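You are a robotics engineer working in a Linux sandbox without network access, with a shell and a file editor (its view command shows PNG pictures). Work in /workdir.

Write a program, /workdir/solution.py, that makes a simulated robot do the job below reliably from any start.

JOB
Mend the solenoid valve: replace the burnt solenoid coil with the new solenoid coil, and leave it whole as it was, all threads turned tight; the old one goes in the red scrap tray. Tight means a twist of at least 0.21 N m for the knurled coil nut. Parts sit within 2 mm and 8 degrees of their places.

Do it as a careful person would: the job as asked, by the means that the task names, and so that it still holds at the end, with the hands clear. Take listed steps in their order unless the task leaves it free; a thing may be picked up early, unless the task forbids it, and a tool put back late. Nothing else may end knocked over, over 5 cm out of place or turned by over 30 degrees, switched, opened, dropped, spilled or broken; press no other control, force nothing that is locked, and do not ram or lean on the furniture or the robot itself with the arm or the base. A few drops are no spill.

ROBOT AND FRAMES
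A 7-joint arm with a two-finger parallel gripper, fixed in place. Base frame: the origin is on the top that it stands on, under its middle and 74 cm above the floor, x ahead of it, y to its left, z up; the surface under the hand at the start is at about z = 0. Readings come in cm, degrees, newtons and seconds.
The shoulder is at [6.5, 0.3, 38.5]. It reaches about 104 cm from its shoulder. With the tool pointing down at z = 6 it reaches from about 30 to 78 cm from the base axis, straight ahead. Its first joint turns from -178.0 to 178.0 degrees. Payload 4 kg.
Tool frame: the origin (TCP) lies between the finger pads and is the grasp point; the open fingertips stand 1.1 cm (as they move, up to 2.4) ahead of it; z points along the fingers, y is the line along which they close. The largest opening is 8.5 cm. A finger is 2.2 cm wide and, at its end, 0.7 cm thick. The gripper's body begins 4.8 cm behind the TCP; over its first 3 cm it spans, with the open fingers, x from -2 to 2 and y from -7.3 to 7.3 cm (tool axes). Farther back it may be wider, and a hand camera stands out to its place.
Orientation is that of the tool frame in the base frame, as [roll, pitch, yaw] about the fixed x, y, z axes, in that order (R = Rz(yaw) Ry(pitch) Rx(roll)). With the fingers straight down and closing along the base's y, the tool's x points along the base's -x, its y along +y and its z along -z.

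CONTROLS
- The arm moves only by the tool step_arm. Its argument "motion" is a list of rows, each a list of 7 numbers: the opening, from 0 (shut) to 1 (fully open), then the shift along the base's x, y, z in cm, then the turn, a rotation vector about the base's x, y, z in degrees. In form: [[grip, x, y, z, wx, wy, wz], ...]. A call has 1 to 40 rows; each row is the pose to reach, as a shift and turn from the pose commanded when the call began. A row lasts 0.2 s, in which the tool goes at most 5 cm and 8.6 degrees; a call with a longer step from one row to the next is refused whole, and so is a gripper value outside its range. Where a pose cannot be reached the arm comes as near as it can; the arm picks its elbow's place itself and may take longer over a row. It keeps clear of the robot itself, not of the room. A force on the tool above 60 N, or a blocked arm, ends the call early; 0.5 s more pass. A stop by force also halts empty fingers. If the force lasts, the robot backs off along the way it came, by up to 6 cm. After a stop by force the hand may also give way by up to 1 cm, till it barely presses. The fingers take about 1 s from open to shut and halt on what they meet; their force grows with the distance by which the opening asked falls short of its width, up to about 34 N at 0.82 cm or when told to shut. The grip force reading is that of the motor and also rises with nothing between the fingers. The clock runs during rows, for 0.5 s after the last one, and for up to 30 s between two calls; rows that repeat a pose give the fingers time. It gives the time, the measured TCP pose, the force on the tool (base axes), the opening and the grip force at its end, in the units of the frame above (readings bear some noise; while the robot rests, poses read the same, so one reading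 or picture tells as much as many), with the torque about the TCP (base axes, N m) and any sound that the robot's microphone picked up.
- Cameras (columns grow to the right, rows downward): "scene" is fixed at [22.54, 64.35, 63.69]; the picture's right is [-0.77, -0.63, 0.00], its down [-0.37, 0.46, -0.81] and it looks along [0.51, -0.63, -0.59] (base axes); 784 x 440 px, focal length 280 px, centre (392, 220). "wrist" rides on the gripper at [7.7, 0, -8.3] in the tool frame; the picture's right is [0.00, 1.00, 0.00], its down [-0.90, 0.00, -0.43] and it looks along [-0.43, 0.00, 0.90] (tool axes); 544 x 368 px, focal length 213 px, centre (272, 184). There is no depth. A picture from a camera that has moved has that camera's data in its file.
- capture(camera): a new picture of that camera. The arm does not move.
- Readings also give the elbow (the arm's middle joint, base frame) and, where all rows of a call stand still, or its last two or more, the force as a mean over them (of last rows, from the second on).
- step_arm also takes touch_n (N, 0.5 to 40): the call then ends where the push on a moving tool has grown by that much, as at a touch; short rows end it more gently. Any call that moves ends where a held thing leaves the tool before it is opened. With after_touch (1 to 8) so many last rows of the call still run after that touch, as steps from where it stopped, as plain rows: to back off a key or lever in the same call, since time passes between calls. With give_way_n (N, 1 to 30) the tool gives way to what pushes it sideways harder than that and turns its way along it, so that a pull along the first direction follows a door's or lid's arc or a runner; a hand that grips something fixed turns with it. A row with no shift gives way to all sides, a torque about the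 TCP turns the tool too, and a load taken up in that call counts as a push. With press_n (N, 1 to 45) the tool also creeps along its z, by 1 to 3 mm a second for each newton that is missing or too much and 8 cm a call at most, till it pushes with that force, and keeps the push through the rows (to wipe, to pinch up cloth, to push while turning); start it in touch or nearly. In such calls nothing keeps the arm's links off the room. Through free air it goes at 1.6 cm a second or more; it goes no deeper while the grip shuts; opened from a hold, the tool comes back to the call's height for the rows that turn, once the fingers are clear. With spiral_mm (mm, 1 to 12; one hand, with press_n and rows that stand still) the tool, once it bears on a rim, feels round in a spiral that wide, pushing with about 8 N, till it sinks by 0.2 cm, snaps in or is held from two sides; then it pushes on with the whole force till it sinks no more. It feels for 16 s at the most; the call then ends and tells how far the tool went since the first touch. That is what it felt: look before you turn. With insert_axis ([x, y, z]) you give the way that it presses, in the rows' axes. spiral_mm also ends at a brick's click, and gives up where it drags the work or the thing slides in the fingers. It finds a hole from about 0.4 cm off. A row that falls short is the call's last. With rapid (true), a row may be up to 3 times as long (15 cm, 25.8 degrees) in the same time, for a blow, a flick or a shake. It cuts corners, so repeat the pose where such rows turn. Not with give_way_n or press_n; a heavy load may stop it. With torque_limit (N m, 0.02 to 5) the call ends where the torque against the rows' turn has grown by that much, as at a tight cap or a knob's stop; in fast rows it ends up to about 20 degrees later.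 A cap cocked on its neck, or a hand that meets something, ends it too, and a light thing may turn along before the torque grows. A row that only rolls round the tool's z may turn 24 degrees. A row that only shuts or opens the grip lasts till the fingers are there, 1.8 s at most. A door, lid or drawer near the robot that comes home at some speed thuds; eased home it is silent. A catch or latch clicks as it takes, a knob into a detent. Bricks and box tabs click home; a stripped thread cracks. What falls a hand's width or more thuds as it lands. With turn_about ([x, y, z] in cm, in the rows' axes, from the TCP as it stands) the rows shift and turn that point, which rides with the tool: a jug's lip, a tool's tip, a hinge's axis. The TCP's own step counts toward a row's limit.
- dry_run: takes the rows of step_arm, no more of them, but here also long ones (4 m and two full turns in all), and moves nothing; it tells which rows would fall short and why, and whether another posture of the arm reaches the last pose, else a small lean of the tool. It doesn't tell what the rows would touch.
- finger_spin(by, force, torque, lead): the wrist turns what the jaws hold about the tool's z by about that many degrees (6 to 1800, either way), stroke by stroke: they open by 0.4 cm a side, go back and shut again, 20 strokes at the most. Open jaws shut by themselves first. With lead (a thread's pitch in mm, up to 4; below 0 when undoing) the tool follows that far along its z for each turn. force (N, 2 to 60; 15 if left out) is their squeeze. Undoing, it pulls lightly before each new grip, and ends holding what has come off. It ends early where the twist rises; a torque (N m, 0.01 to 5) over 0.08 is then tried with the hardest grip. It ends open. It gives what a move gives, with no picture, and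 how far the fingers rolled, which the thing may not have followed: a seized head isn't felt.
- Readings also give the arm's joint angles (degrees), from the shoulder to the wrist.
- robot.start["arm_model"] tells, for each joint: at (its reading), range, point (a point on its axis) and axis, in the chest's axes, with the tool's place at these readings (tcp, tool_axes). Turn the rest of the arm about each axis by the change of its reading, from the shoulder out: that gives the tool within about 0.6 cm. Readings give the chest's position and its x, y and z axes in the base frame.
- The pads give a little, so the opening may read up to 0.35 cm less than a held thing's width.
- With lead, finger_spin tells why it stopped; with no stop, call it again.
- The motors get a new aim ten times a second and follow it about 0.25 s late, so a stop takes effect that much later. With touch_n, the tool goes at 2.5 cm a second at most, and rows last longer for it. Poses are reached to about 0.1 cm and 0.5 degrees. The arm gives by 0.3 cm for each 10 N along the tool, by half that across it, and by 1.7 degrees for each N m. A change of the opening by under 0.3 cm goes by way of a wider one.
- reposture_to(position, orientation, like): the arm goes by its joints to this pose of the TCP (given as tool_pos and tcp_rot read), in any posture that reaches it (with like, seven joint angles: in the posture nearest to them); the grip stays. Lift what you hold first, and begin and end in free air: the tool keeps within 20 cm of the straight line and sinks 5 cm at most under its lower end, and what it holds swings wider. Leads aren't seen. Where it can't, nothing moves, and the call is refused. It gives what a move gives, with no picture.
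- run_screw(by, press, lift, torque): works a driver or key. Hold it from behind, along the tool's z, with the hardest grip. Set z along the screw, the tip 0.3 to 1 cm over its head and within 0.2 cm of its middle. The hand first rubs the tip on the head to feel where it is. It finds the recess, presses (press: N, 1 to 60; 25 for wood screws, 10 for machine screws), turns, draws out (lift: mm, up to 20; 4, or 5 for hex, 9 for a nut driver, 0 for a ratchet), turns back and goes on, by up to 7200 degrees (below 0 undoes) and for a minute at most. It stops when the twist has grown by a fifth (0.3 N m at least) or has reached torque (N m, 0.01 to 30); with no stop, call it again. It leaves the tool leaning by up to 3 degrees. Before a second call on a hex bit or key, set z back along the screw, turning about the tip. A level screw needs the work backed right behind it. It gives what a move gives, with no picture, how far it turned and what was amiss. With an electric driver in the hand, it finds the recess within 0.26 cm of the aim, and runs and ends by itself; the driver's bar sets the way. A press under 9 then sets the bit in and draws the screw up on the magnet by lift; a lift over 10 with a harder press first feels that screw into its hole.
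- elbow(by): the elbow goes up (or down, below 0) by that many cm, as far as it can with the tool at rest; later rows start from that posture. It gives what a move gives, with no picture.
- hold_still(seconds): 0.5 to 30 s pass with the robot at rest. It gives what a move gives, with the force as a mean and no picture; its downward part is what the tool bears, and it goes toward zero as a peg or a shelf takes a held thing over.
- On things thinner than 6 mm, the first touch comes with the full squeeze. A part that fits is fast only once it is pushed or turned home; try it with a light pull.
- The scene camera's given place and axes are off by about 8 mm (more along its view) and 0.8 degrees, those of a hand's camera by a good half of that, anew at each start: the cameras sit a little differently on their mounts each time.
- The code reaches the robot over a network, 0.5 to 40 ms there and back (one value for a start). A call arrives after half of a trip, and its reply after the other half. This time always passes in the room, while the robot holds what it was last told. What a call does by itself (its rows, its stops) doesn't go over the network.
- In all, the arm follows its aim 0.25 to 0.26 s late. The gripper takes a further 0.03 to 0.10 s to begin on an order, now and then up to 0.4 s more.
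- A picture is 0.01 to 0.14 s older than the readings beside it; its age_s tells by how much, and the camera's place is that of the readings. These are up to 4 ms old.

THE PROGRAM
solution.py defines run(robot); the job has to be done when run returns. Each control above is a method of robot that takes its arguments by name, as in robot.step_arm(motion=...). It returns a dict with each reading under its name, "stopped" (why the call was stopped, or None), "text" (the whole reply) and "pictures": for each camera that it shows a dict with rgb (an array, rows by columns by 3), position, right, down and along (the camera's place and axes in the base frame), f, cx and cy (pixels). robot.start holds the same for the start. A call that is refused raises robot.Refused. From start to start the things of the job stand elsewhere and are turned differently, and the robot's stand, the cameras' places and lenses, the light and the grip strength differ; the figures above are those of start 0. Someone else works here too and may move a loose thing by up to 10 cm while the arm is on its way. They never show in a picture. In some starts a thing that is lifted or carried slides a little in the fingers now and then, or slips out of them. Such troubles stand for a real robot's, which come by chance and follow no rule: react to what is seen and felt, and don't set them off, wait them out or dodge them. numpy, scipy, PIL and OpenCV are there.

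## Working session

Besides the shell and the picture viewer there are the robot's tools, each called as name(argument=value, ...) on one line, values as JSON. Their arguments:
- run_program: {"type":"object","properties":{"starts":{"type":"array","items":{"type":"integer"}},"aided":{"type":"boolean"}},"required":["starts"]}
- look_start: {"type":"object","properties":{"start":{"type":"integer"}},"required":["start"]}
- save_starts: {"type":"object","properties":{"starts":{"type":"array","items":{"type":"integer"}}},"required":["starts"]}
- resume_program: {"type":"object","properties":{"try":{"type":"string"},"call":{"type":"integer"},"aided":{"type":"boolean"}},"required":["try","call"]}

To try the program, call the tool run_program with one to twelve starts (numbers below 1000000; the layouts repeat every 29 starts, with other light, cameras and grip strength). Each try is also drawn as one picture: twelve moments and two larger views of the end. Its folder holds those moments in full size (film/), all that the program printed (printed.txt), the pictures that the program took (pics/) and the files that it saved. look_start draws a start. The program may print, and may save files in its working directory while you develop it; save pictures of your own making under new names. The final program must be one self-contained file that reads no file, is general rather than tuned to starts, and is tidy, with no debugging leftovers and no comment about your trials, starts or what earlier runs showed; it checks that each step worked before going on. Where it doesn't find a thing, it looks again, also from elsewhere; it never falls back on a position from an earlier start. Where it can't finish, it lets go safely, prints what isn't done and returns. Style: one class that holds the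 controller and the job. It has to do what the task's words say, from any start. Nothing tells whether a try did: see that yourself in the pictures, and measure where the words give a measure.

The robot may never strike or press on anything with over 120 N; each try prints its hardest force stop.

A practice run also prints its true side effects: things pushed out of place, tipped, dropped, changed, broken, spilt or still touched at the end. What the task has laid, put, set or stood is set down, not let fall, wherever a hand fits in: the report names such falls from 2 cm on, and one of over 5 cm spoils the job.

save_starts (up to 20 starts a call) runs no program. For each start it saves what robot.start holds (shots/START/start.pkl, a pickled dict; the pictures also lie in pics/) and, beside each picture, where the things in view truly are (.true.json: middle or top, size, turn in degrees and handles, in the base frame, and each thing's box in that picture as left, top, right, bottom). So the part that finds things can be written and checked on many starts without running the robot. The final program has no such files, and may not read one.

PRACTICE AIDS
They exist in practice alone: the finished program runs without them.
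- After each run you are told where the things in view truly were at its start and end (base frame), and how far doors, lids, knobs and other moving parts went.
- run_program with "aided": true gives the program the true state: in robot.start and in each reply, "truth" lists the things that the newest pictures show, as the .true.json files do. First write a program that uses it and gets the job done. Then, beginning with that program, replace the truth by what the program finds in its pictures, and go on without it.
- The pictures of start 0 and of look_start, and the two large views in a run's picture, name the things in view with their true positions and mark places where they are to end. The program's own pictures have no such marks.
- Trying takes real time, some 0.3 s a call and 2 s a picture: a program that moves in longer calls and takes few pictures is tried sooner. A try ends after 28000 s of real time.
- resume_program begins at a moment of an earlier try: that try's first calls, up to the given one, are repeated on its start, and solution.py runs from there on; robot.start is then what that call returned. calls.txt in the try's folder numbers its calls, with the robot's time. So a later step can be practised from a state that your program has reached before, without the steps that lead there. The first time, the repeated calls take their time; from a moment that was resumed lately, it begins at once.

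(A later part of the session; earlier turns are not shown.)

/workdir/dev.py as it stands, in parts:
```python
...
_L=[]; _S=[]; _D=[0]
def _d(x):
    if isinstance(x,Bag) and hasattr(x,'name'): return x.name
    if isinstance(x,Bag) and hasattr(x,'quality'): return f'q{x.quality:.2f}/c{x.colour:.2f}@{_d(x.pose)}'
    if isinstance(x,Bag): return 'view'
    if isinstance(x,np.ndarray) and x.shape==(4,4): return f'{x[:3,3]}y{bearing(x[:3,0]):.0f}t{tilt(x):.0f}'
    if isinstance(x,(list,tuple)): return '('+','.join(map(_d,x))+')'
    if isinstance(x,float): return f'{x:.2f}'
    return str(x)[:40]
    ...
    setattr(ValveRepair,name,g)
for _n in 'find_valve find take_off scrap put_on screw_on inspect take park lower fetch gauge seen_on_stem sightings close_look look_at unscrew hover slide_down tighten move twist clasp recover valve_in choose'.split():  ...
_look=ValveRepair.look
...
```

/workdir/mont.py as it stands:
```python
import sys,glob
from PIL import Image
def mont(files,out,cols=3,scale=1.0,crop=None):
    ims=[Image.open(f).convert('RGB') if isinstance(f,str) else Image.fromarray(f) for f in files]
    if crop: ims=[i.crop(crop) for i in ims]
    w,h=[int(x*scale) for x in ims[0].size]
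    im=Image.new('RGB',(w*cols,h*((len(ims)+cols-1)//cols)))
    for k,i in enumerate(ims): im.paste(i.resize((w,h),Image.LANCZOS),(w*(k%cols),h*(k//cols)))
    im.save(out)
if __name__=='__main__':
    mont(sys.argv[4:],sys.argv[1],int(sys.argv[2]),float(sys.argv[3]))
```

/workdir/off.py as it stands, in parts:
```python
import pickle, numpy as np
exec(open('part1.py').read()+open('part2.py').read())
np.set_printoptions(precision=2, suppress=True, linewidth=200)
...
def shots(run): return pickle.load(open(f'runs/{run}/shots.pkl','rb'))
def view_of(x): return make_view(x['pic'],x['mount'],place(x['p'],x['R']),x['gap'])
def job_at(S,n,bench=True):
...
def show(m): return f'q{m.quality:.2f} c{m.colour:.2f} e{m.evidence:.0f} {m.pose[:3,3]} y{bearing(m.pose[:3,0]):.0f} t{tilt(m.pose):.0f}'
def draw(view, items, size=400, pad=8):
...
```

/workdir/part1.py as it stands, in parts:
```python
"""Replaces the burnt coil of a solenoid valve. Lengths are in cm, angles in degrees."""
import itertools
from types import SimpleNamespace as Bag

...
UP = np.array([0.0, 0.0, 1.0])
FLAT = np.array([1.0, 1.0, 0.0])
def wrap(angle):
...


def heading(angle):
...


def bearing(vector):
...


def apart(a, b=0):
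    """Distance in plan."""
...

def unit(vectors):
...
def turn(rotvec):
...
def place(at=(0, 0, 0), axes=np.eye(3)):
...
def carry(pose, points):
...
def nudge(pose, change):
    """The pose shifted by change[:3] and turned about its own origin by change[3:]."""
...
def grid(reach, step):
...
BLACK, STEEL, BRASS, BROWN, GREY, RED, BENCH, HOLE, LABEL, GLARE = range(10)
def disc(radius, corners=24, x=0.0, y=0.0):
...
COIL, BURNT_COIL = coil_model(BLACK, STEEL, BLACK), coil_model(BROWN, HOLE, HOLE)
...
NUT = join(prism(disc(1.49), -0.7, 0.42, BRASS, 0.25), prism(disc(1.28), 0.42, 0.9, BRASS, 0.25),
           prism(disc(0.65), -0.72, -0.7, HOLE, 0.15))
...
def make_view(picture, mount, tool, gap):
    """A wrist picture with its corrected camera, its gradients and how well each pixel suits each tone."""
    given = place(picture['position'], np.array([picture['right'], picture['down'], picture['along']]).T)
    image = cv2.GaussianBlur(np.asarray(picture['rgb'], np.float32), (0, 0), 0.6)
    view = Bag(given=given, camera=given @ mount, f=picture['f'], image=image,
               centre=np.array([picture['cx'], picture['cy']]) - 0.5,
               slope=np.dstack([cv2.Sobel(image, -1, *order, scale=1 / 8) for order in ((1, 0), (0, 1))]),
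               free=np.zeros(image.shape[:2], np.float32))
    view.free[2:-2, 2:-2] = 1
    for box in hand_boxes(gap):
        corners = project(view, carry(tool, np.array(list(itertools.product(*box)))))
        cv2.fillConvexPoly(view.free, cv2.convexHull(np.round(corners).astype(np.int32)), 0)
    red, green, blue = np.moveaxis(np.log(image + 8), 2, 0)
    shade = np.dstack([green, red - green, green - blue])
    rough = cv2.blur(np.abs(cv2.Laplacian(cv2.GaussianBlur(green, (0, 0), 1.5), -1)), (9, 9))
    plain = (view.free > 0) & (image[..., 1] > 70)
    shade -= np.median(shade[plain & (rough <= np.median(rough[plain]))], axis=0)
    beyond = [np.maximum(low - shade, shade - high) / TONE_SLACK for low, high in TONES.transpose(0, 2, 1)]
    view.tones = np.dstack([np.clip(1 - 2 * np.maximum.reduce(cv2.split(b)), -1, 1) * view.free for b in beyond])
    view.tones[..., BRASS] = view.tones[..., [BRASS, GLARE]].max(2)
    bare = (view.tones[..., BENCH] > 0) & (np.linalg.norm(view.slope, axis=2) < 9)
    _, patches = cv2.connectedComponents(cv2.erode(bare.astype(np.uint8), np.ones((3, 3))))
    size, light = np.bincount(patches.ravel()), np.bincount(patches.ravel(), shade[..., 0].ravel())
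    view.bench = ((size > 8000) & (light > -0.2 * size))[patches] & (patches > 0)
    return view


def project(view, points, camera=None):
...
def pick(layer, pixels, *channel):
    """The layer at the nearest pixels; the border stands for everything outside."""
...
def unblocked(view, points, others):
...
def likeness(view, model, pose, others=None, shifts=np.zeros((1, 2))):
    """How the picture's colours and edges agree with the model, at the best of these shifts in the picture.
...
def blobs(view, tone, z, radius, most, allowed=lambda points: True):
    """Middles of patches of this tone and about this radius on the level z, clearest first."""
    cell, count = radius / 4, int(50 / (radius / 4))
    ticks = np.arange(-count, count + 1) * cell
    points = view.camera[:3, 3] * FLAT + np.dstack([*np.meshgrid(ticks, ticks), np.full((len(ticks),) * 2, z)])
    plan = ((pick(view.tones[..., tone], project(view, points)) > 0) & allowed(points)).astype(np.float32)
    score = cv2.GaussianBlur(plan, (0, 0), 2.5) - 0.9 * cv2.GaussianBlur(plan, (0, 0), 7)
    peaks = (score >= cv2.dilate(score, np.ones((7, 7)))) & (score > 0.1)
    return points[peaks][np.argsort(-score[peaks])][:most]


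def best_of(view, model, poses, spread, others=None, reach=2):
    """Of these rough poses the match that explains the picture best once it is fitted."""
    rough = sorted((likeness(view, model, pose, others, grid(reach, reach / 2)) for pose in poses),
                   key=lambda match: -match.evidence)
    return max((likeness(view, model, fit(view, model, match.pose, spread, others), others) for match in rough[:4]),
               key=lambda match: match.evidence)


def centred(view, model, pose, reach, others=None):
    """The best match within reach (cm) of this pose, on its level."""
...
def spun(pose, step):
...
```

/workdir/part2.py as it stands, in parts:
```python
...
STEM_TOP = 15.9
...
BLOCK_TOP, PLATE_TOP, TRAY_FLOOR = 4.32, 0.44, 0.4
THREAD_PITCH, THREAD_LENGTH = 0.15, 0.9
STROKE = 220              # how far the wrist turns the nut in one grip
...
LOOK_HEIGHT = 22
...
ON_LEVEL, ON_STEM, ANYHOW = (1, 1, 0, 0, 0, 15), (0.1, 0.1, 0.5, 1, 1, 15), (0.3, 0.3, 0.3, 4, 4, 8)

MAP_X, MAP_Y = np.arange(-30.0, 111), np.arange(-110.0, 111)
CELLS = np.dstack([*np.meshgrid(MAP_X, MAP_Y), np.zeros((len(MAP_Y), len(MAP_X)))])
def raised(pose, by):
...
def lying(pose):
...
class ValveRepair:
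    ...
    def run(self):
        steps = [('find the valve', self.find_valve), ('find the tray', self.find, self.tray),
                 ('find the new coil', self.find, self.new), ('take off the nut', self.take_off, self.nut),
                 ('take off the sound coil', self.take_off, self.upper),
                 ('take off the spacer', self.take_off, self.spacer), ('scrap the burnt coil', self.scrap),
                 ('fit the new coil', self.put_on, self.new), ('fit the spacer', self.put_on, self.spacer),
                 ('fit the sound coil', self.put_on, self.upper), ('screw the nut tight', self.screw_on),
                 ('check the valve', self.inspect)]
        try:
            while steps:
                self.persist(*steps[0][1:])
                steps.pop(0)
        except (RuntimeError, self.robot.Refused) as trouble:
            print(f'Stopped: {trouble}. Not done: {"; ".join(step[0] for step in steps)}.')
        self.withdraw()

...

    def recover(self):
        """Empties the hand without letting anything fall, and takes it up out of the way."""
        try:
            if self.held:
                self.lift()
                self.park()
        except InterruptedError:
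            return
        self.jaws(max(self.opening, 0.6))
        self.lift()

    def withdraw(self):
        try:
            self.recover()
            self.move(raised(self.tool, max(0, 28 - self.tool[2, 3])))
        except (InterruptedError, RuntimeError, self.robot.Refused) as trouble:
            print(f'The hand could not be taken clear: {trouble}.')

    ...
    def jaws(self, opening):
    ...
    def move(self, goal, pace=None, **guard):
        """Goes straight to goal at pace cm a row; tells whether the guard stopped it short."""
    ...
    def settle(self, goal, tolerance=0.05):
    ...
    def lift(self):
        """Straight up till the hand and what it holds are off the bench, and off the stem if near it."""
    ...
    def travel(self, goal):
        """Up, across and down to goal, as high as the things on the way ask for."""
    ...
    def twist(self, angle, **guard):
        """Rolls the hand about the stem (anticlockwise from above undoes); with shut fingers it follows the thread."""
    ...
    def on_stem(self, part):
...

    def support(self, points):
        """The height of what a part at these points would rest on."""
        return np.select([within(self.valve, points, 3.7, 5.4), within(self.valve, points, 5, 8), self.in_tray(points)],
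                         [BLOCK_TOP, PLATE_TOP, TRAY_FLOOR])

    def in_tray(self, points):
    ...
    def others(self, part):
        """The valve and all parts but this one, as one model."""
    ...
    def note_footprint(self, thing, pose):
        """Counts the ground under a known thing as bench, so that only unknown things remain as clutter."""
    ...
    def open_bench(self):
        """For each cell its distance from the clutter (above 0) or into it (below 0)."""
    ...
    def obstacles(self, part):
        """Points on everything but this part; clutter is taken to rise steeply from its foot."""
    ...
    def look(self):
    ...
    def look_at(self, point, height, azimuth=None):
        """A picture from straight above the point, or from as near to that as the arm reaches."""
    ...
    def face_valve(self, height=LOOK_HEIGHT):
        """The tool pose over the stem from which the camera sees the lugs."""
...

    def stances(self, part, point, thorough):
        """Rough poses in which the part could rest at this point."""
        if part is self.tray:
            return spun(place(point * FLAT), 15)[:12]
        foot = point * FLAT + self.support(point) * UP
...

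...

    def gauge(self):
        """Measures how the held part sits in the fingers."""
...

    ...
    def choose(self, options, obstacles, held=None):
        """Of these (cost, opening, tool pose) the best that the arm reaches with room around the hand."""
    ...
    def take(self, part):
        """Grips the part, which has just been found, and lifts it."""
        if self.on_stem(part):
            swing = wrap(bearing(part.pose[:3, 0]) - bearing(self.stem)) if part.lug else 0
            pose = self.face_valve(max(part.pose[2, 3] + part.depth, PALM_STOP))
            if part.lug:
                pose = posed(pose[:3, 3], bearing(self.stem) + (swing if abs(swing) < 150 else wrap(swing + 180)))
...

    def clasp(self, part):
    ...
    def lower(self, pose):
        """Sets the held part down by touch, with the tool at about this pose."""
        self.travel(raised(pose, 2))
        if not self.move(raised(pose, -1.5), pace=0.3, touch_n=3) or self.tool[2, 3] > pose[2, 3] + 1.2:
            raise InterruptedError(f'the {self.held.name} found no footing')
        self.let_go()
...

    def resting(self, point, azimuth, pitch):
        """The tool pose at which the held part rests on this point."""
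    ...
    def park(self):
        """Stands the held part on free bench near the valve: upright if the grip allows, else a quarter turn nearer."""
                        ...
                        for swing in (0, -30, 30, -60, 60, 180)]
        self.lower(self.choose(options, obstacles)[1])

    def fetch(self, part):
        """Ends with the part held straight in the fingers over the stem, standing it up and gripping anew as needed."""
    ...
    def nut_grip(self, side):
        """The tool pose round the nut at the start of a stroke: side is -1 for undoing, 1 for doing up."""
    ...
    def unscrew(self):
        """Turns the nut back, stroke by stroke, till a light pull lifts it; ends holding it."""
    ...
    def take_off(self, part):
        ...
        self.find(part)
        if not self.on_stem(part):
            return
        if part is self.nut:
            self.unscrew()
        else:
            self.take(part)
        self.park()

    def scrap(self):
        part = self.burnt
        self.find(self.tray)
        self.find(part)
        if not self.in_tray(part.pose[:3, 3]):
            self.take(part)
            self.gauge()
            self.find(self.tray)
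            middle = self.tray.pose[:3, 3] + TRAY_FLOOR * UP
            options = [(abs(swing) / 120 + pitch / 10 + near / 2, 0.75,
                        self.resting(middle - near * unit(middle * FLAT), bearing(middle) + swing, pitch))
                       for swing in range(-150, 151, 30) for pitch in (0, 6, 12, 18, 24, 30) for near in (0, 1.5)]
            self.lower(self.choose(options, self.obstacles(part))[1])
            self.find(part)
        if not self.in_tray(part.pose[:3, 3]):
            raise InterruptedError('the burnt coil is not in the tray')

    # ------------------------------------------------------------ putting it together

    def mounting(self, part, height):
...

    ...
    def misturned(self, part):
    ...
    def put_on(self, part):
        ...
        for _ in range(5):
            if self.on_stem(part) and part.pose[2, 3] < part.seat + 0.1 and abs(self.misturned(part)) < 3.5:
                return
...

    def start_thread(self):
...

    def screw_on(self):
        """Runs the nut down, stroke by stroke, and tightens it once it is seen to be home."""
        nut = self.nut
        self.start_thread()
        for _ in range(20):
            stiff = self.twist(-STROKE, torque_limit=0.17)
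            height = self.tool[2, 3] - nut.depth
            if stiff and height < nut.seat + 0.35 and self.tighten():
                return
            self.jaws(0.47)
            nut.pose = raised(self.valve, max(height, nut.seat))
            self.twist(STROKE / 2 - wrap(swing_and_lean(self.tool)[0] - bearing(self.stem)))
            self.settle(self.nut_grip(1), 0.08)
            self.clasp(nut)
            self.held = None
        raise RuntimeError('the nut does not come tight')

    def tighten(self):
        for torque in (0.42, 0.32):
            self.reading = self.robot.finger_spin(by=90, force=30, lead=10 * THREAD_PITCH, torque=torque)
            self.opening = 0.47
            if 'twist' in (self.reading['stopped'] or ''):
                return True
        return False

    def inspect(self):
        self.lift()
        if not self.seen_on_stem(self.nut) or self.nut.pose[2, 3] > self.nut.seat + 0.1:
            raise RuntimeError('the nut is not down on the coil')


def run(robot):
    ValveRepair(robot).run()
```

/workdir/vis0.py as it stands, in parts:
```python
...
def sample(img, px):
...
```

```bash
cd /workdir && awk '/screw_on/{f=1} f' runs/020_start17/log.txt | grep -v -e 'twist(2[0-9][0-9]' | cut -c1-105 | tail -n 30; grep -B8 '#12' runs/020_start14/log.txt | cut -c1-170; cat > t10.py <<'E'
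from off import *
S=shots('020_start14'); job,v=job_at(S,11); part=job.nut
heights = np.arange(part.seat, STEM_TOP + part.half + 0.5, 0.8)
m=best_of(v, part.model, [raised(job.valve, z) for z in heights], ON_STEM, job.others(part)); print(show(m))
mont([S[11]['pic']['rgb'],cv2.resize(draw(v,[(NUT,m.pose)],368),(544,368))],'v/a.png',2)
E
OMP_NUM_THREADS=1 python3 t10.py
```

```text
 587.8  clasp(coil nut) ->  [29.09 52.99 18.02]y171t179 F[0.6, -0.1, 0.3] T-0.02 g2.93 34.7 q[53, 52, -27
 589.1  twist(-220) -> True [29.07 52.98 18.02]y170t179 F[-0.5, -0.5, 0.2] T-0.4 g2.93 34.6 q[53, 52, -26
 591.0  twist(1.17) -> False [29.07 52.98 18.  ]y171t179 F[0.7, -0.3, -0.1] T0.02 g4.04 0.1 q[53, 52, -26
 593.1  clasp(coil nut) ->  [29.06 53.   18.09]y172t180 F[0.2, 1.2, -0.6] T0.03 g2.9 34.5 q[53, 52, -26, 
 594.5  twist(-220) -> True [29.04 53.   18.09]y168t180 F[0.2, 0.3, 0.3] T-0.16 g2.89 35.0 q[54, 51, -24,
 596.5  twist(2.87) -> False [29.05 52.99 18.07]y171t180 F[-1.1, -0.2, 0.1] T0.01 g4.03 0.1 q[54, 51, -25
 598.5  clasp(coil nut) ->  [29.04 53.02 18.15]y171t180 F[-0.2, 0.1, -1.2] T-0.03 g2.92 34.6 q[54, 51, -2
 599.9  twist(-220) -> True [29.09 53.   18.14]y167t180 F[1.0, 0.3, 0.2] T-0.13 g2.86 34.9 q[55, 51, -23,
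 601.9  twist(3.87) -> False [29.03 53.03 18.17]y171t180 F[-0.2, -0.1, 0.5] T0.03 g4.03 0.0 q[54, 51, -24
 604.0  clasp(coil nut) ->  [29.02 53.03 18.18]y171t180 F[0.1, 0.9, -0.4] T0.02 g2.98 34.7 q[54, 51, -24,
 605.3  twist(-220) -> True [29.07 53.01 18.17]y166t180 F[1.7, 0.4, 0.6] T-0.14 g2.86 34.6 q[55, 51, -23,
 607.3  twist(4.87) -> False [29.06 53.02 18.15]y171t180 F[0.4, -0.3, 0.8] T0.02 g4.05 0.2 q[54, 51, -24,
 610.5  clasp(coil nut) ->  [29.06 52.98 18.14]y171t180 F[-0.4, -1.0, -0.6] T-0.04 g2.93 34.6 q[54, 51, -
 611.9  twist(-220) -> True [29.07 52.97 18.13]y166t180 F[-0.7, -0.4, -0.7] T-0.1 g2.85 35.4 q[55, 51, -2
 613.9  twist(4.97) -> False [29.06 52.99 18.15]y171t180 F[0.1, -0.2, 0.3] T-0.02 g4.05 0.0 q[55, 51, -23
 616.0  clasp(coil nut) ->  [29.05 52.98 18.15]y171t180 F[0.5, -2.2, 0.2] T-0.06 g2.96 34.5 q[55, 51, -23
 617.3  twist(-220) -> True [29.09 52.96 18.14]y166t180 F[1.3, 0.0, 0.1] T-0.14 g2.89 35.0 q[56, 50, -20,
 619.3  twist(4.87) -> False [29.1  52.97 18.15]y171t180 F[0.1, 0.0, -0.6] T0.0 g4.06 0.0 q[55, 51, -21, 
 622.5  clasp(coil nut) ->  [29.1  53.   18.14]y171t180 F[0.1, 0.5, 1.1] T-0.15 g2.97 35.1 q[56, 51, -21,
 623.9  twist(-220) -> True [29.11 52.99 18.13]y165t180 F[-0.6, 1.2, -0.1] T-0.16 g2.94 34.9 q[57, 50, -1
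 625.9  twist(5.67) -> False [29.11 53.   18.13]y171t180 F[-0.8, 0.3, 0.7] T-0.01 g4.03 0.0 q[56, 50, -19
 628.0  clasp(coil nut) ->  [29.12 53.   18.14]y171t180 F[0.3, -0.5, 0.8] T-0.11 g2.99 34.6 q[56, 50, -19
 629.3  twist(-220) -> True [29.07 53.   18.15]y166t180 F[0.6, 0.0, 0.8] T-0.14 g2.9 34.7 q[58, 50, -17, 
 631.4  twist(5.57) -> False [29.05 52.91 18.19]y171t180 F[-0.6, 0.3, -0.4] T0.0 g4.04 0.2 q[57, 50, -18,
 635.7  clasp(coil nut) ->  [29.03 52.98 18.15]y171t180 F[-0.2, -1.9, -0.5] T-0.02 g2.95 34.7 q[57, 50, -
 637.0  twist(-220) -> True [29.04 52.98 18.16]y165t180 F[-0.1, 0.0, 0.1] T-0.2 g2.87 34.6 q[58, 50, -16,
 639.1  twist(5.27) -> False [29.03 52.99 18.17]y171t180 F[0.2, -0.4, 0.1] T0.02 g4.05 0.1 q[57, 50, -17,
 641.1  clasp(coil nut) ->  [29.02 52.99 18.16]y172t180 F[1.2, 1.2, 0.2] T-0.05 g2.97 35.3 q[57, 50, -17,
 642.5 recover() ->  
 644.0  move() -> False [29.12 52.97 19.75]y171t180 F[0.7, 0.5, -0.2] T-0.01 g5.19 0.2 q[57, 49, -18, 74,
  45.5    #10
  45.5   sightings(view,new coil,False,[35.1  40.46  2.14]) -> (q1.15/c0.95@[35.11 40.57  2.14]y-159t0,q1.15/c0.95@[35.11 40.57  2.14]y-159t0) 
  45.5 take_off(coil nut) -> !!AttributeError("'types.SimpleNamespace' object has no attribute 'colour'") 
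  45.5  find(coil nut) -> !!AttributeError("'types.SimpleNamespace' object has no attribute 'colour'") [18.98 53.01 15.85]y-0t0
  45.5   seen_on_stem(coil nut) -> False [18.98 53.01 15.85]y-0t0
  47.8    #11
  47.8   close_look(coil nut,[18.98 53.01 15.85]y-0t0) -> !!AttributeError("'types.SimpleNamespace' object has no attribute 'colour'") 
  47.8    look_at([18.98 53.01 15.85],22) -> view [13.61 53.02 22.02]y-0t180 F[-0.1, 0.3, 0.7] T0.0 g8.52 0.0 q[115, 54, 65, 85, -50, 73, -45]
  49.2     #12
q0.41 c-0.23 e22 [19.02 53.03 15.92] y-3 t0
```

View /workdir/v/a.png

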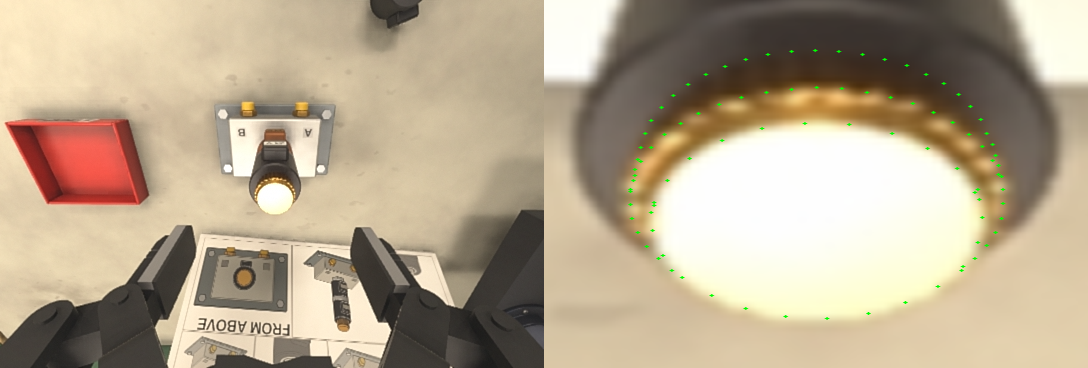

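```bash
cd /workdir && cp part1.py part1_v1.py && cp part2.py part2_v1.py && python3 - <<'E'
s=open('part1.py').read()
s=s.replace('''    view.tones[..., BRASS] = view.tones[..., [BRASS, GLARE]].max(2)
''','''    view.tones[..., BRASS] = view.tones[..., [BRASS, GLARE]].max(2)
    for metal in (BRASS, STEEL):
        view.tones[(image[..., 1] > 248) & (view.free > 0), metal] = 1
''')
open('part1.py','w').write(s)

s=open('part2.py').read()
a=s.index("    def stances(self"); b=s.index("    def gauge(self):")
s=s[:a]+'''    def stances(self, view, part, point, step):
        """The part tried at about this point in each way that it may rest, step degrees apart; likeliest first."""
        foot = point * FLAT + self.support(point) * (part is not self.tray) * UP
        poses = [place(foot + part.half * UP)]
        tumbled = part.fell and part is not self.spacer
        if tumbled:
            poses.append(poses[0] @ TOPSY)
        if part.lug or part is self.tray:
            poses = [pose for end in poses for pose in spun(end, step // 2 if part is self.tray else step)]
        for roll in ((-110, -55, 0, 55, 110) if part.lug else (0,)) * tumbled:
            poses += spun(place(foot + part.radius * UP, turn([0, -90, 0]) @ turn(roll * UP)), step)
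        return sorted((centred(view, part.model, pose, 0.7 * part.radius) for pose in poses), key=lambda match: -match.evidence)

    def sightings(self, view, part, around=None):
        """Places in this picture where the part may be, off the stem and not in the clutter; likeliest first."""
        others, depth, points = self.others(part), self.open_bench(), [] if around is None else [around]
        for level in (0, BLOCK_TOP)[:1 + part.fell]:
            points += list(blobs(view, part.tone, level + max(part.half, 1), part.radius * (1.15 if part.lug else 1), 20,
                                 lambda cells: abs(self.support(cells) - level) < 1))
            if part.fell and part is self.spacer:
                points += list(carry(self.valve, np.c_[grid(8, 2), np.full(81, level)]))
        matches = [self.stances(view, part, point, 60)[0] for point in points
                   if (around is None or apart(point, around) < 2 + part.radius)
                   and pick(depth, point - CELLS[0, 0]) > -1 - part.radius and unblocked(view, point[None], others)]
        matches.sort(key=lambda match: -match.quality)
        return [match.pose[:3, 3] for match in matches if match.quality > 0.35 and match.colour > 0.1]

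    def close_look(self, part, spot):
        """The best match near this spot, seen from right above it."""
        view, others = self.look_at(spot, LOOK_HEIGHT), self.others(part)
        spots = self.sightings(view, part, spot)
        if not spots:
            return Bag(quality=0)
        poses = [match.pose for match in self.stances(view, part, spots[0], 15)[:10]]
        match = best_of(view, part.model, poses, ON_LEVEL, others, tries=10)
        if part.fell:
            tipped = best_of(view, part.model, [match.pose], ANYHOW, others)
            match = tipped if tipped.quality > match.quality + 0.08 else match
        if lying(match.pose) and match.quality > 0.5:
            match.pose = self.right_way_round(part, match.pose)
        return match

    def right_way_round(self, part, pose):
        """Tells the top of a lying part from its bottom by a look at each end."""
        views = [self.look_at(pose[:3, 3] + side * 13 * pose[:3, 2], LOOK_HEIGHT) for side in (-1, 1)]
        others = self.others(part)
        return max(pose, pose @ TOPSY, key=lambda way: sum(likeness(view, part.model, way, others, grid(2, 1)).quality
                                                           for view in views))

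    def seen_on_stem(self, part):
        """Looks at the stem, from a second side if need be; if the part is on it, notes how it sits."""
        others, front = self.others(part), self.face_valve()
        aside = np.copysign(45, wrap(bearing(self.stem) - bearing(front[:3, 0])))
        for pose in (front, nudge(front, np.r_[0, 0, 1.5, 0, 0, aside])):
            self.travel(pose)
            view, heights = self.look(), np.arange(part.seat, STEM_TOP + part.half + 0.5, 0.8)
            match = best_of(view, part.model, [raised(self.valve, z) for z in heights], ON_STEM, others)
            if part.lug:
                match = best_of(view, part.model, spun(match.pose, 15), ON_STEM, others)
            if match.quality > 0.5 and match.colour > 0.3:
                seated = match.pose[2, 3] < part.seat + (0.9 if part is self.spacer else 0.3)
                part.pose = place(self.stem + (part.seat if seated else match.pose[2, 3]) * UP,
                                  turn(bearing(match.pose[:3, 0]) * UP))
                return True
        return False

    def search(self, part):
        """Spots where the part may be: where it last was, then what shows from higher up and from all round."""
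        last, tried = self.stem if part.pose is None else part.pose[:3, 3], []
        route = [(last, LOOK_HEIGHT, None)] * part.fell + [(last, 36, None)]
        route += [(last + reach * heading(angle), 34, angle) for reach in (14, 32) for angle in range(0, 360, 60)]
        if part.pose is not None and not part.fell:
            yield last
        for point, height, azimuth in route:
            for spot in self.sightings(self.look_at(point, height, azimuth), part)[:3]:
                if all(apart(spot, earlier) > 1.5 for earlier in tried):
                    tried.append(spot)
                    yield spot

    def find(self, part):
        """Notes where the part is now. If no clear match turns up, a fair one will do for a part that fell."""
        if part.pose is not None and apart(part.pose[:3, 3], self.stem) < 8 and self.seen_on_stem(part):
            return
        best = Bag(quality=0)
        for spot in self.search(part):
            best = max(best, self.close_look(part, spot), key=lambda match: match.quality)
            if best.quality > 0.72:
                break
        if best.quality < (0.55 if part.fell else 0.72):
            raise RuntimeError(f'the {part.name} is not to be found')
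        part.pose = best.pose
        self.note_footprint(part.model, part.pose)

'''+s[b:]
s=s.replace('''MAP_X, MAP_Y =''','''TOPSY = place(axes=turn([180, 0, 0]))

MAP_X, MAP_Y =''')
a=s.index("    def scrap(self):"); b=s.index("    # ------------------------------------------------------------ putting it together")
s=s[:a]+'''    def scrap(self):
        """Sets the burnt coil down in the tray, and sees that it is there."""
        part = self.burnt
        for _ in range(5):
            self.find(self.tray)
            self.find(part)
            if self.in_tray(part.pose[:3, 3]):
                return
            self.take(part)
            self.gauge()
            self.find(self.tray)
            middle = self.tray.pose[:3, 3] + TRAY_FLOOR * UP
            options = [(abs(swing) / 120 + pitch / 10 + near / 2, 0.75,
                        self.resting(middle - near * unit(middle * FLAT), bearing(middle) + swing, pitch))
                       for swing in range(-150, 151, 30) for pitch in (0, 6, 12, 18, 24, 30) for near in (0, 1.5)]
            self.lower(self.choose(options, self.obstacles(part))[1])
        raise RuntimeError('the burnt coil is not in the tray')

'''+s[b:]
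a=s.index("    def screw_on(self):"); b=s.index("    def tighten(self):")
s=s[:a]+'''    def screw_on(self):
        """Runs the nut down, stroke by stroke, and tightens it once it is seen to be home."""
        nut, jams = self.nut, 0
        self.start_thread()
        nut.pose = raised(self.valve, nut.seat)
        for _ in range(22):
            stiff = self.twist(-STROKE, torque_limit=0.17)
            self.jaws(0.47)
            if stiff:
                self.lift()
                if not self.seen_on_stem(nut):
                    nut.fell = True
                    raise InterruptedError('the nut came off the stem')
                self.settle(self.nut_grip(1), 0.08)
                if self.seated(nut) and self.tighten():
                    return
                jams += 1
            self.settle(self.nut_grip(1), 0.08)
            self.clasp(nut)
            self.held = None
        raise RuntimeError('the nut does not come tight')

'''+s[b:]
s=s.replace('''    def support(self, points):''','''    def seated(self, part):
        return self.on_stem(part) and part.pose[2, 3] < part.seat + 0.1

    def support(self, points):''')
s=s.replace("if self.on_stem(part) and part.pose[2, 3] < part.seat + 0.1 and abs(self.misturned(part)) < 3.5","if self.seated(part) and abs(self.misturned(part)) < 3.5")
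s=s.replace('''        self.travel(raised(pose, 2))
        if not self.move(raised(pose, -1.5), pace=0.3, touch_n=3)''','''        self.travel(raised(pose, 4.5))
        if not self.move(raised(pose, -1.5), pace=0.3, touch_n=3)''')
open('part2.py','w').write(s)
s=open('part1.py').read()
s=s.replace("def best_of(view, model, poses, spread, others=None, reach=2):","def best_of(view, model, poses, spread, others=None, reach=2, tries=4):").replace("for match in rough[:4]),","for match in rough[:tries]),")
open('part1.py','w').write(s)
s=open('dev.py').read()
s=s.replace("hasattr(x,'quality'): return","hasattr(x,'colour'): return").replace("sightings close_look","sightings right_way_round close_look")
open('dev.py','w').write(s)
E
cat > t10.py <<'E'
from off import *
import time
S=shots('020_start14'); job,v=job_at(S,11); part=job.nut
heights = np.arange(part.seat, STEM_TOP + part.half + 0.5, 0.8)
m=best_of(v, part.model, [raised(job.valve, z) for z in heights], ON_STEM, job.others(part)); print(show(m))
S=shots('019_start9'); job,v=job_at(S,28); part=job.new; part.fell=True
for n in (27,28,29,31,35,38,41):
    t=time.time(); print(n,job.sightings(view_of(S[n]),part),round(time.time()-t,1))
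job.look_at=lambda *a: v
job.right_way_round=lambda p,pose:pose
t=time.time();m=job.close_look(part,np.array([15,58,2.])); print(show(m),m.pose[:3,2],time.time()-t)
for n in (27,29,31,35,41,42):
    print(n,[show(likeness(view_of(S[n]),COIL,P,None,grid(2,1))) [:16] for P in (m.pose,m.pose@TOPSY)])
S=shots('019_start5'); job,v=job_at(S,24); part=job.new
print(job.sightings(v,part), job.sightings(v,part,part.pose[:3,3]))
E
OMP_NUM_THREADS=1 python3 t10.py
```

```text
q0.76 c0.65 e45 [19.02 53.03 15.92] y-3 t0
27 [array([14.65, 57.75,  2.14])] 1.8
28 [array([15.69, 57.52,  2.14])] 1.7
29 [array([14.68, 57.87,  2.14])] 1.8
31 [] 2.7
35 [array([14.84, 57.62,  2.14])] 3.5
38 [array([14.8 , 57.71,  2.14])] 2.1
41 [array([14.22, 57.9 ,  2.14])] 1.4
q1.01 c0.94 e109 [14.52 57.73  2.1 ] y-14 t90 [0.25 0.97 0.  ] 1.5889639854431152
27 ['q0.77 c0.62 e130', 'q0.89 c0.87 e115']
29 ['q0.65 c0.60 e110', 'q0.82 c0.86 e107']
31 ['q0.17 c-0.06 e22', 'q0.19 c0.06 e17 ']
35 ['q0.93 c0.92 e113', 'q0.97 c0.88 e141']
41 ['q0.77 c0.77 e99 ', 'q0.66 c0.47 e113']
42 ['q0.77 c0.83 e105', 'q0.65 c0.61 e112']
[] [array([55.17, 17.34,  2.14])]
```

```bash
cd /workdir && cat > t10.py <<'E'
from off import *
S=shots('019_start5'); job,v=job_at(S,24); part=job.new
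pts=blobs(v,BLACK,2.14,2.4,20,lambda c: abs(job.support(c))<1); print(pts)
print([show(job.stances(v,part,p,60)[0]) for p in pts[:3]])
pts=blobs(v,BLACK,2.14,2.4,20,lambda c: abs(job.support(c))<0.42); print(pts)
S=shots('019_start9')
P=place([14.52,57.73,2.1],turn(76*UP)@turn([0,90,0]))
for n in (27,29,30,32,38,41,42):
    v=view_of(S[n]); Q=P if (v.camera[:3,3]-P[:3,3])@P[:3,2]>0 else P@TOPSY
    print(n,Q is P,[pick(v.image[...,1],project(v,carry(Q,np.c_[disc(r),np.full(24,2.14)]))).mean().round() for r in (0.3,1.1,1.7)])
E
OMP_NUM_THREADS=1 python3 t10.py
```

```text
[[ 48.26  39.56   2.14]
 [ 54.86  19.76   2.14]
 [ 41.66 -31.24   2.14]
 [ 47.66  21.56   2.14]
 [ 39.26  32.36   2.14]
 [ 12.86  11.96   2.14]
 [ 39.26  37.16   2.14]
 [ 63.26 -15.04   2.14]]
['q1.04 c0.87 e151 [48.05 40.1   2.14] y120 t0', 'q0.20 c0.09 e9 [55.03 18.15  2.14] y60 t0', 'q0.08 c-0.06 e-28 [ 42.93 -31.4    2.14] y60 t0']
[[ 48.26  39.56   2.14]
 [ 54.86  19.16   2.14]
 [ 41.66 -31.24   2.14]
 [ 39.26  32.36   2.14]
 [ 12.86  11.96   2.14]
 [ 39.26  37.16   2.14]
 [ 63.26 -15.04   2.14]]
27 True [np.float32(28.0), np.float32(73.0), np.float32(49.0)]
29 True [np.float32(39.0), np.float32(70.0), np.float32(66.0)]
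30 True [np.float32(37.0), np.float32(65.0), np.float32(69.0)]
32 True [np.float32(39.0), np.float32(75.0), np.float32(62.0)]
38 True [np.float32(31.0), np.float32(73.0), np.float32(61.0)]
41 False [np.float32(32.0), np.float32(44.0), np.float32(65.0)]
42 False [np.float32(51.0), np.float32(64.0), np.float32(74.0)]
```

```bash
cd /workdir && awk '/put_on\(new/{f=1} f' runs/020_start5/log.txt | grep -e gauge -e seen_on -e 'take(' -e 'find(' -e 'move' -e tighten| head -14 | cut -c1-150; grep -h -e 'seen_on_stem(coil nut' runs/020_start*/log.txt | cut -c1-100 | head -30; python3 - <<'E'
s=open('part1.py').read()
s=s.replace('''    score = cv2.GaussianBlur(plan''','''    plan = cv2.morphologyEx(plan, cv2.MORPH_CLOSE, np.ones((3, 3)))
    score = cv2.GaussianBlur(plan''')
open('part1.py','w').write(s)
s=open('part2.py').read()
s=s.replace("centred(view, part.model, pose, 0.7 * part.radius)","centred(view, part.model, pose, 0.8 * part.radius)")
a=s.index("    def right_way_round(self"); b=s.index("    def seen_on_stem(self")
s=s[:a]+'''    def right_way_round(self, part, pose):
        """Looks at each end of a lying part: a bright ring round a dark hole is a coil's top, or the nut's bottom."""
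        def contrast(way):
            view = self.look_at(carry(way, 17 * UP), LOOK_HEIGHT)
            ring, hole = (pick(view.image[..., 1], project(view, carry(way, np.c_[disc(radius), np.full(24, part.half)]))
                               + grid(1, 1)[:, None]).mean(1) for radius in (1.1, 0.3))
            return (ring / (hole + 1)).max()
        marked = max(pose, pose @ TOPSY, key=contrast)
        return marked if part.lug else marked @ TOPSY

'''+s[b:]
a=s.index("    def recover(self):"); b=s.index("    def withdraw(self):")
s=s[:a]+'''    def recover(self):
        """Empties the hand without letting anything fall, and takes it up out of the way."""
        for _ in range(5):
            with contextlib.suppress(InterruptedError):
                if self.held:
                    self.lift()
                    self.park()
                self.jaws(max(self.opening, 0.6))
                return self.lift()
        raise RuntimeError('the hand could not be freed')

'''+s[b:]
s=s.replace('''            raise InterruptedError(f'the {self.held.name} found no footing')''','''            self.bench &= apart(CELLS, self.held.pose[:3, 3]) > 5
            raise InterruptedError(f'the {self.held.name} found no footing')''')
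s=s.replace('''        if self.on_stem(part):
            swing = wrap(''','''        if self.on_stem(part) and part is self.nut:
            return self.unscrew()
        if self.on_stem(part):
            swing = wrap(''')
s=s.replace('''        if not self.on_stem(part):
            return
        if part is self.nut:
            self.unscrew()
        else:
            self.take(part)
        self.park()
''','''        if self.on_stem(part):
            self.take(part)
            self.park()
''')
s=s.replace('''                jams += 1
''','''                jams += nut.pose[2, 3] > nut.seat + THREAD_LENGTH / 2
                if jams > 2:
                    raise InterruptedError('the nut jams on its thread')
''')
s=s.replace("raise RuntimeError('the nut does not come tight')","raise InterruptedError('the nut does not come tight')")
a=s.index("    def inspect(self):"); b=s.index("def run(robot):")
s=s[:a]+'''    def inspect(self):
        self.lift()
        for part in (self.nut, self.upper, self.new):
            if not self.seen_on_stem(part) or not self.seated(part) or abs(self.misturned(part)) > 8:
                raise RuntimeError(f'the {part.name} does not look right on the valve')


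'''+s[b:]
s=s.replace("('check the valve', self.inspect)]","('check the tray', self.scrap), ('check the valve', self.inspect)]")
s=s.replace('''        self.lower(self.choose(options, obstacles)[1])
''','''        self.lower(self.choose(options, obstacles)[1])
        part.fell = tipped
''')
s=s.replace('''                if self.seated(nut) and self.tighten():
                    return
''','''                if self.seated(nut) and self.tighten():
                    return self.lift()
''').replace('''    def inspect(self):
        self.lift()
''','''    def inspect(self):
''')
open('part2.py','w').write(s)
s=open('part1.py').read()
s=s.replace("import itertools\n","import contextlib\nimport itertools\n")
open('part1.py','w').write(s)
E
cat > fault.py <<'E'

import random as _rnd
def _main(job):
    rs=_rnd.Random(int(job.robot.start['pictures']['wrist']['rgb'].astype(int).sum())+_SEED)
    budget={p.name:1 for p in rs.sample(job.parts,_NDROP)}
    plain=job.step
    def step(rows,**g):
        p=job.held
        if p and budget.get(p.name) and not g and len(rows)>5 and np.abs(np.array(rows)[-1,:3]).max()>3:
            k=rs.randrange(1,len(rows)-2)
            z=p.pose[2,3]+rows[k][2]
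            if z>_ZMIN and rs.random()<_P and not (apart(p.pose[:3,3]+np.array(rows[k][:3]),job.stem)<0.6 and z<17.5):
                budget[p.name]-=1
                m=[[0.,*map(float,r)] for r in rows[:k]]+[[1.,*map(float,r)] for r in rows[k:k+3]]
                job.reading=job.robot.step_arm(motion=m)
                job.reading=job.robot.step_arm(motion=[[1.]+[0.]*6]*3)
                _L.append(f"{job.reading['time']:6.1f} DROP {p.name} {_d(job.tool)}")
                return plain(np.zeros((2,6)))
        return plain(rows,**g)
    job.step=step
    job.run()
E
(cat part1.py part2.py dev.py fault.py; echo '_SEED=1;_NDROP=3;_ZMIN=10;_P=0.5') > solution.py; OMP_NUM_THREADS=1 python3 t10.py | head -10
```

```text
 280.3   find(new coil) ->  [55.17 17.33  2.14]y67t0
 282.8   take(new coil) ->  [55.17 17.26  7.13]y66t0
 287.4    move() -> False [55.19 17.24  5.16]y76t180 F[0.7, 0.0, -0.2] T0.02 g6.4 0.1 q[18, 56, -1, 91, 2, 34, 55]
 293.7    move() -> False [55.16 17.27 10.05]y77t180 F[-0.2, -0.6, -1.5] T0.03 g4.13 38.4 q[18, 50, -2, 91, 3, 39, 56]
 295.6   gauge() -> True [55.19 17.25  7.1 ]y67t1 grip [-0.02  0.02  2.95]y10t179 gap 4.13
 295.6    move() -> False [55.15 17.31 22.3 ]y77t180 F[-0.5, 0.6, -1.6] T0.03 g4.13 38.3 q[17, 39, -4, 86, 3, 55, 55]
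 303.9    gauge() -> True [48.23 26.12 19.26]y-90t1 grip [-0.08 -0.05  2.89]y10t180 gap 4.13
 309.8   move() -> False [48.02 25.94 11.33]y-79t180 F[-0.6, -0.3, -1.9] T0.02 g4.13 38.3 q[51, 50, 31, 98, -36, 42, -81]
 317.8  move() -> False [48.03 26.01 19.78]y-79t180 F[0.2, 0.2, -0.4] T0.02 g5.85 0.0 q[55, 42, 38, 95, -30, 53, -85]
 320.3  seen_on_stem(new coil) -> True [48.06 26.05  7.65]y-92t0
 320.3   move() -> False [48.07 26.   21.96]y-79t180 F[-0.1, -0.4, 0.2] T0.02 g5.85 0.0 q[55, 40, 39, 94, -29, 56, -86]
 322.8   find(spacer) ->  [40.06 40.08  0.46]y-0t0
 325.3   take(spacer) ->  [39.98 40.    5.45]y-1t0
 328.7    move() -> False [40.08 40.04  2.37]y-90t180 F[-0.4, 0.1, 0.4] T0.01 g6.44 0.0 q[67, 62, 30, 90, -44, 40, -106]
  50.5   seen_on_stem(coil nut) -> True [33.96 38.07 15.85]y-4t0
 561.8  seen_on_stem(coil nut) -> True [33.96 38.07 15.85]y-4t0
  54.9   seen_on_stem(coil nut) -> True [29.   52.99 15.85]y-3t0
  45.5   seen_on_stem(coil nut) -> False [18.98 53.01 15.85]y-0t0
  46.1   seen_on_stem(coil nut) -> True [29.06 53.01 15.85]y3t0
 594.4  seen_on_stem(coil nut) -> True [29.06 53.01 15.85]y3t0
  48.2   seen_on_stem(coil nut) -> True [43.   20.96 15.85]y-85t0
 609.5  seen_on_stem(coil nut) -> True [43.   20.96 15.85]y-88t0
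  49.6   seen_on_stem(coil nut) -> True [29.04 52.99 15.85]y-7t0
 423.1    seen_on_stem(coil nut) -> False [36.62 52.46 19.41]y72t1
  46.8   seen_on_stem(coil nut) -> True [28.98 43.06 15.85]y-0t0
 525.6  seen_on_stem(coil nut) -> True [28.98 43.06 15.85]y-0t0
  47.5   seen_on_stem(coil nut) -> True [29.04 53.01 15.85]y-1t0
 641.9  seen_on_stem(coil nut) -> True [29.04 53.01 15.85]y-5t0
  46.5   seen_on_stem(coil nut) -> True [26.07 52.01 15.85]y171t0
 574.6  seen_on_stem(coil nut) -> True [26.07 52.01 15.85]y179t0
  46.3   seen_on_stem(coil nut) -> True [34.07 47.95 15.85]y-2t0
 582.6  seen_on_stem(coil nut) -> True [34.07 47.95 15.85]y-5t0
  45.5   seen_on_stem(coil nut) -> True [34.06 48.04 15.85]y-6t0
 594.7  seen_on_stem(coil nut) -> True [34.06 48.04 15.85]y3t0
  47.3   seen_on_stem(coil nut) -> True [48.06 26.05 15.85]y-87t0
 594.9  seen_on_stem(coil nut) -> True [48.06 26.05 15.85]y-91t0
[[ 47.66  40.76   2.14]
 [ 54.86  18.56   2.14]
 [ 41.66 -31.24   2.14]
 [ 47.66  21.56   2.14]
 [ 12.86  12.56   2.14]
 [ 39.86  37.16   2.14]
 [ 39.26  32.36   2.14]
 [ 57.26 -12.64   2.14]
 [ 63.26 -15.04   2.14]]
['q1.04 c0.87 e151 [48.05 40.08  2.14] y120 t0', 'q1.02 c0.94 e126 [55.18 17.3   2.14] y60 t0', 'q0.07 c-0.06 e-29 [ 42.94 -31.44   2.14] y60 t0']
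```

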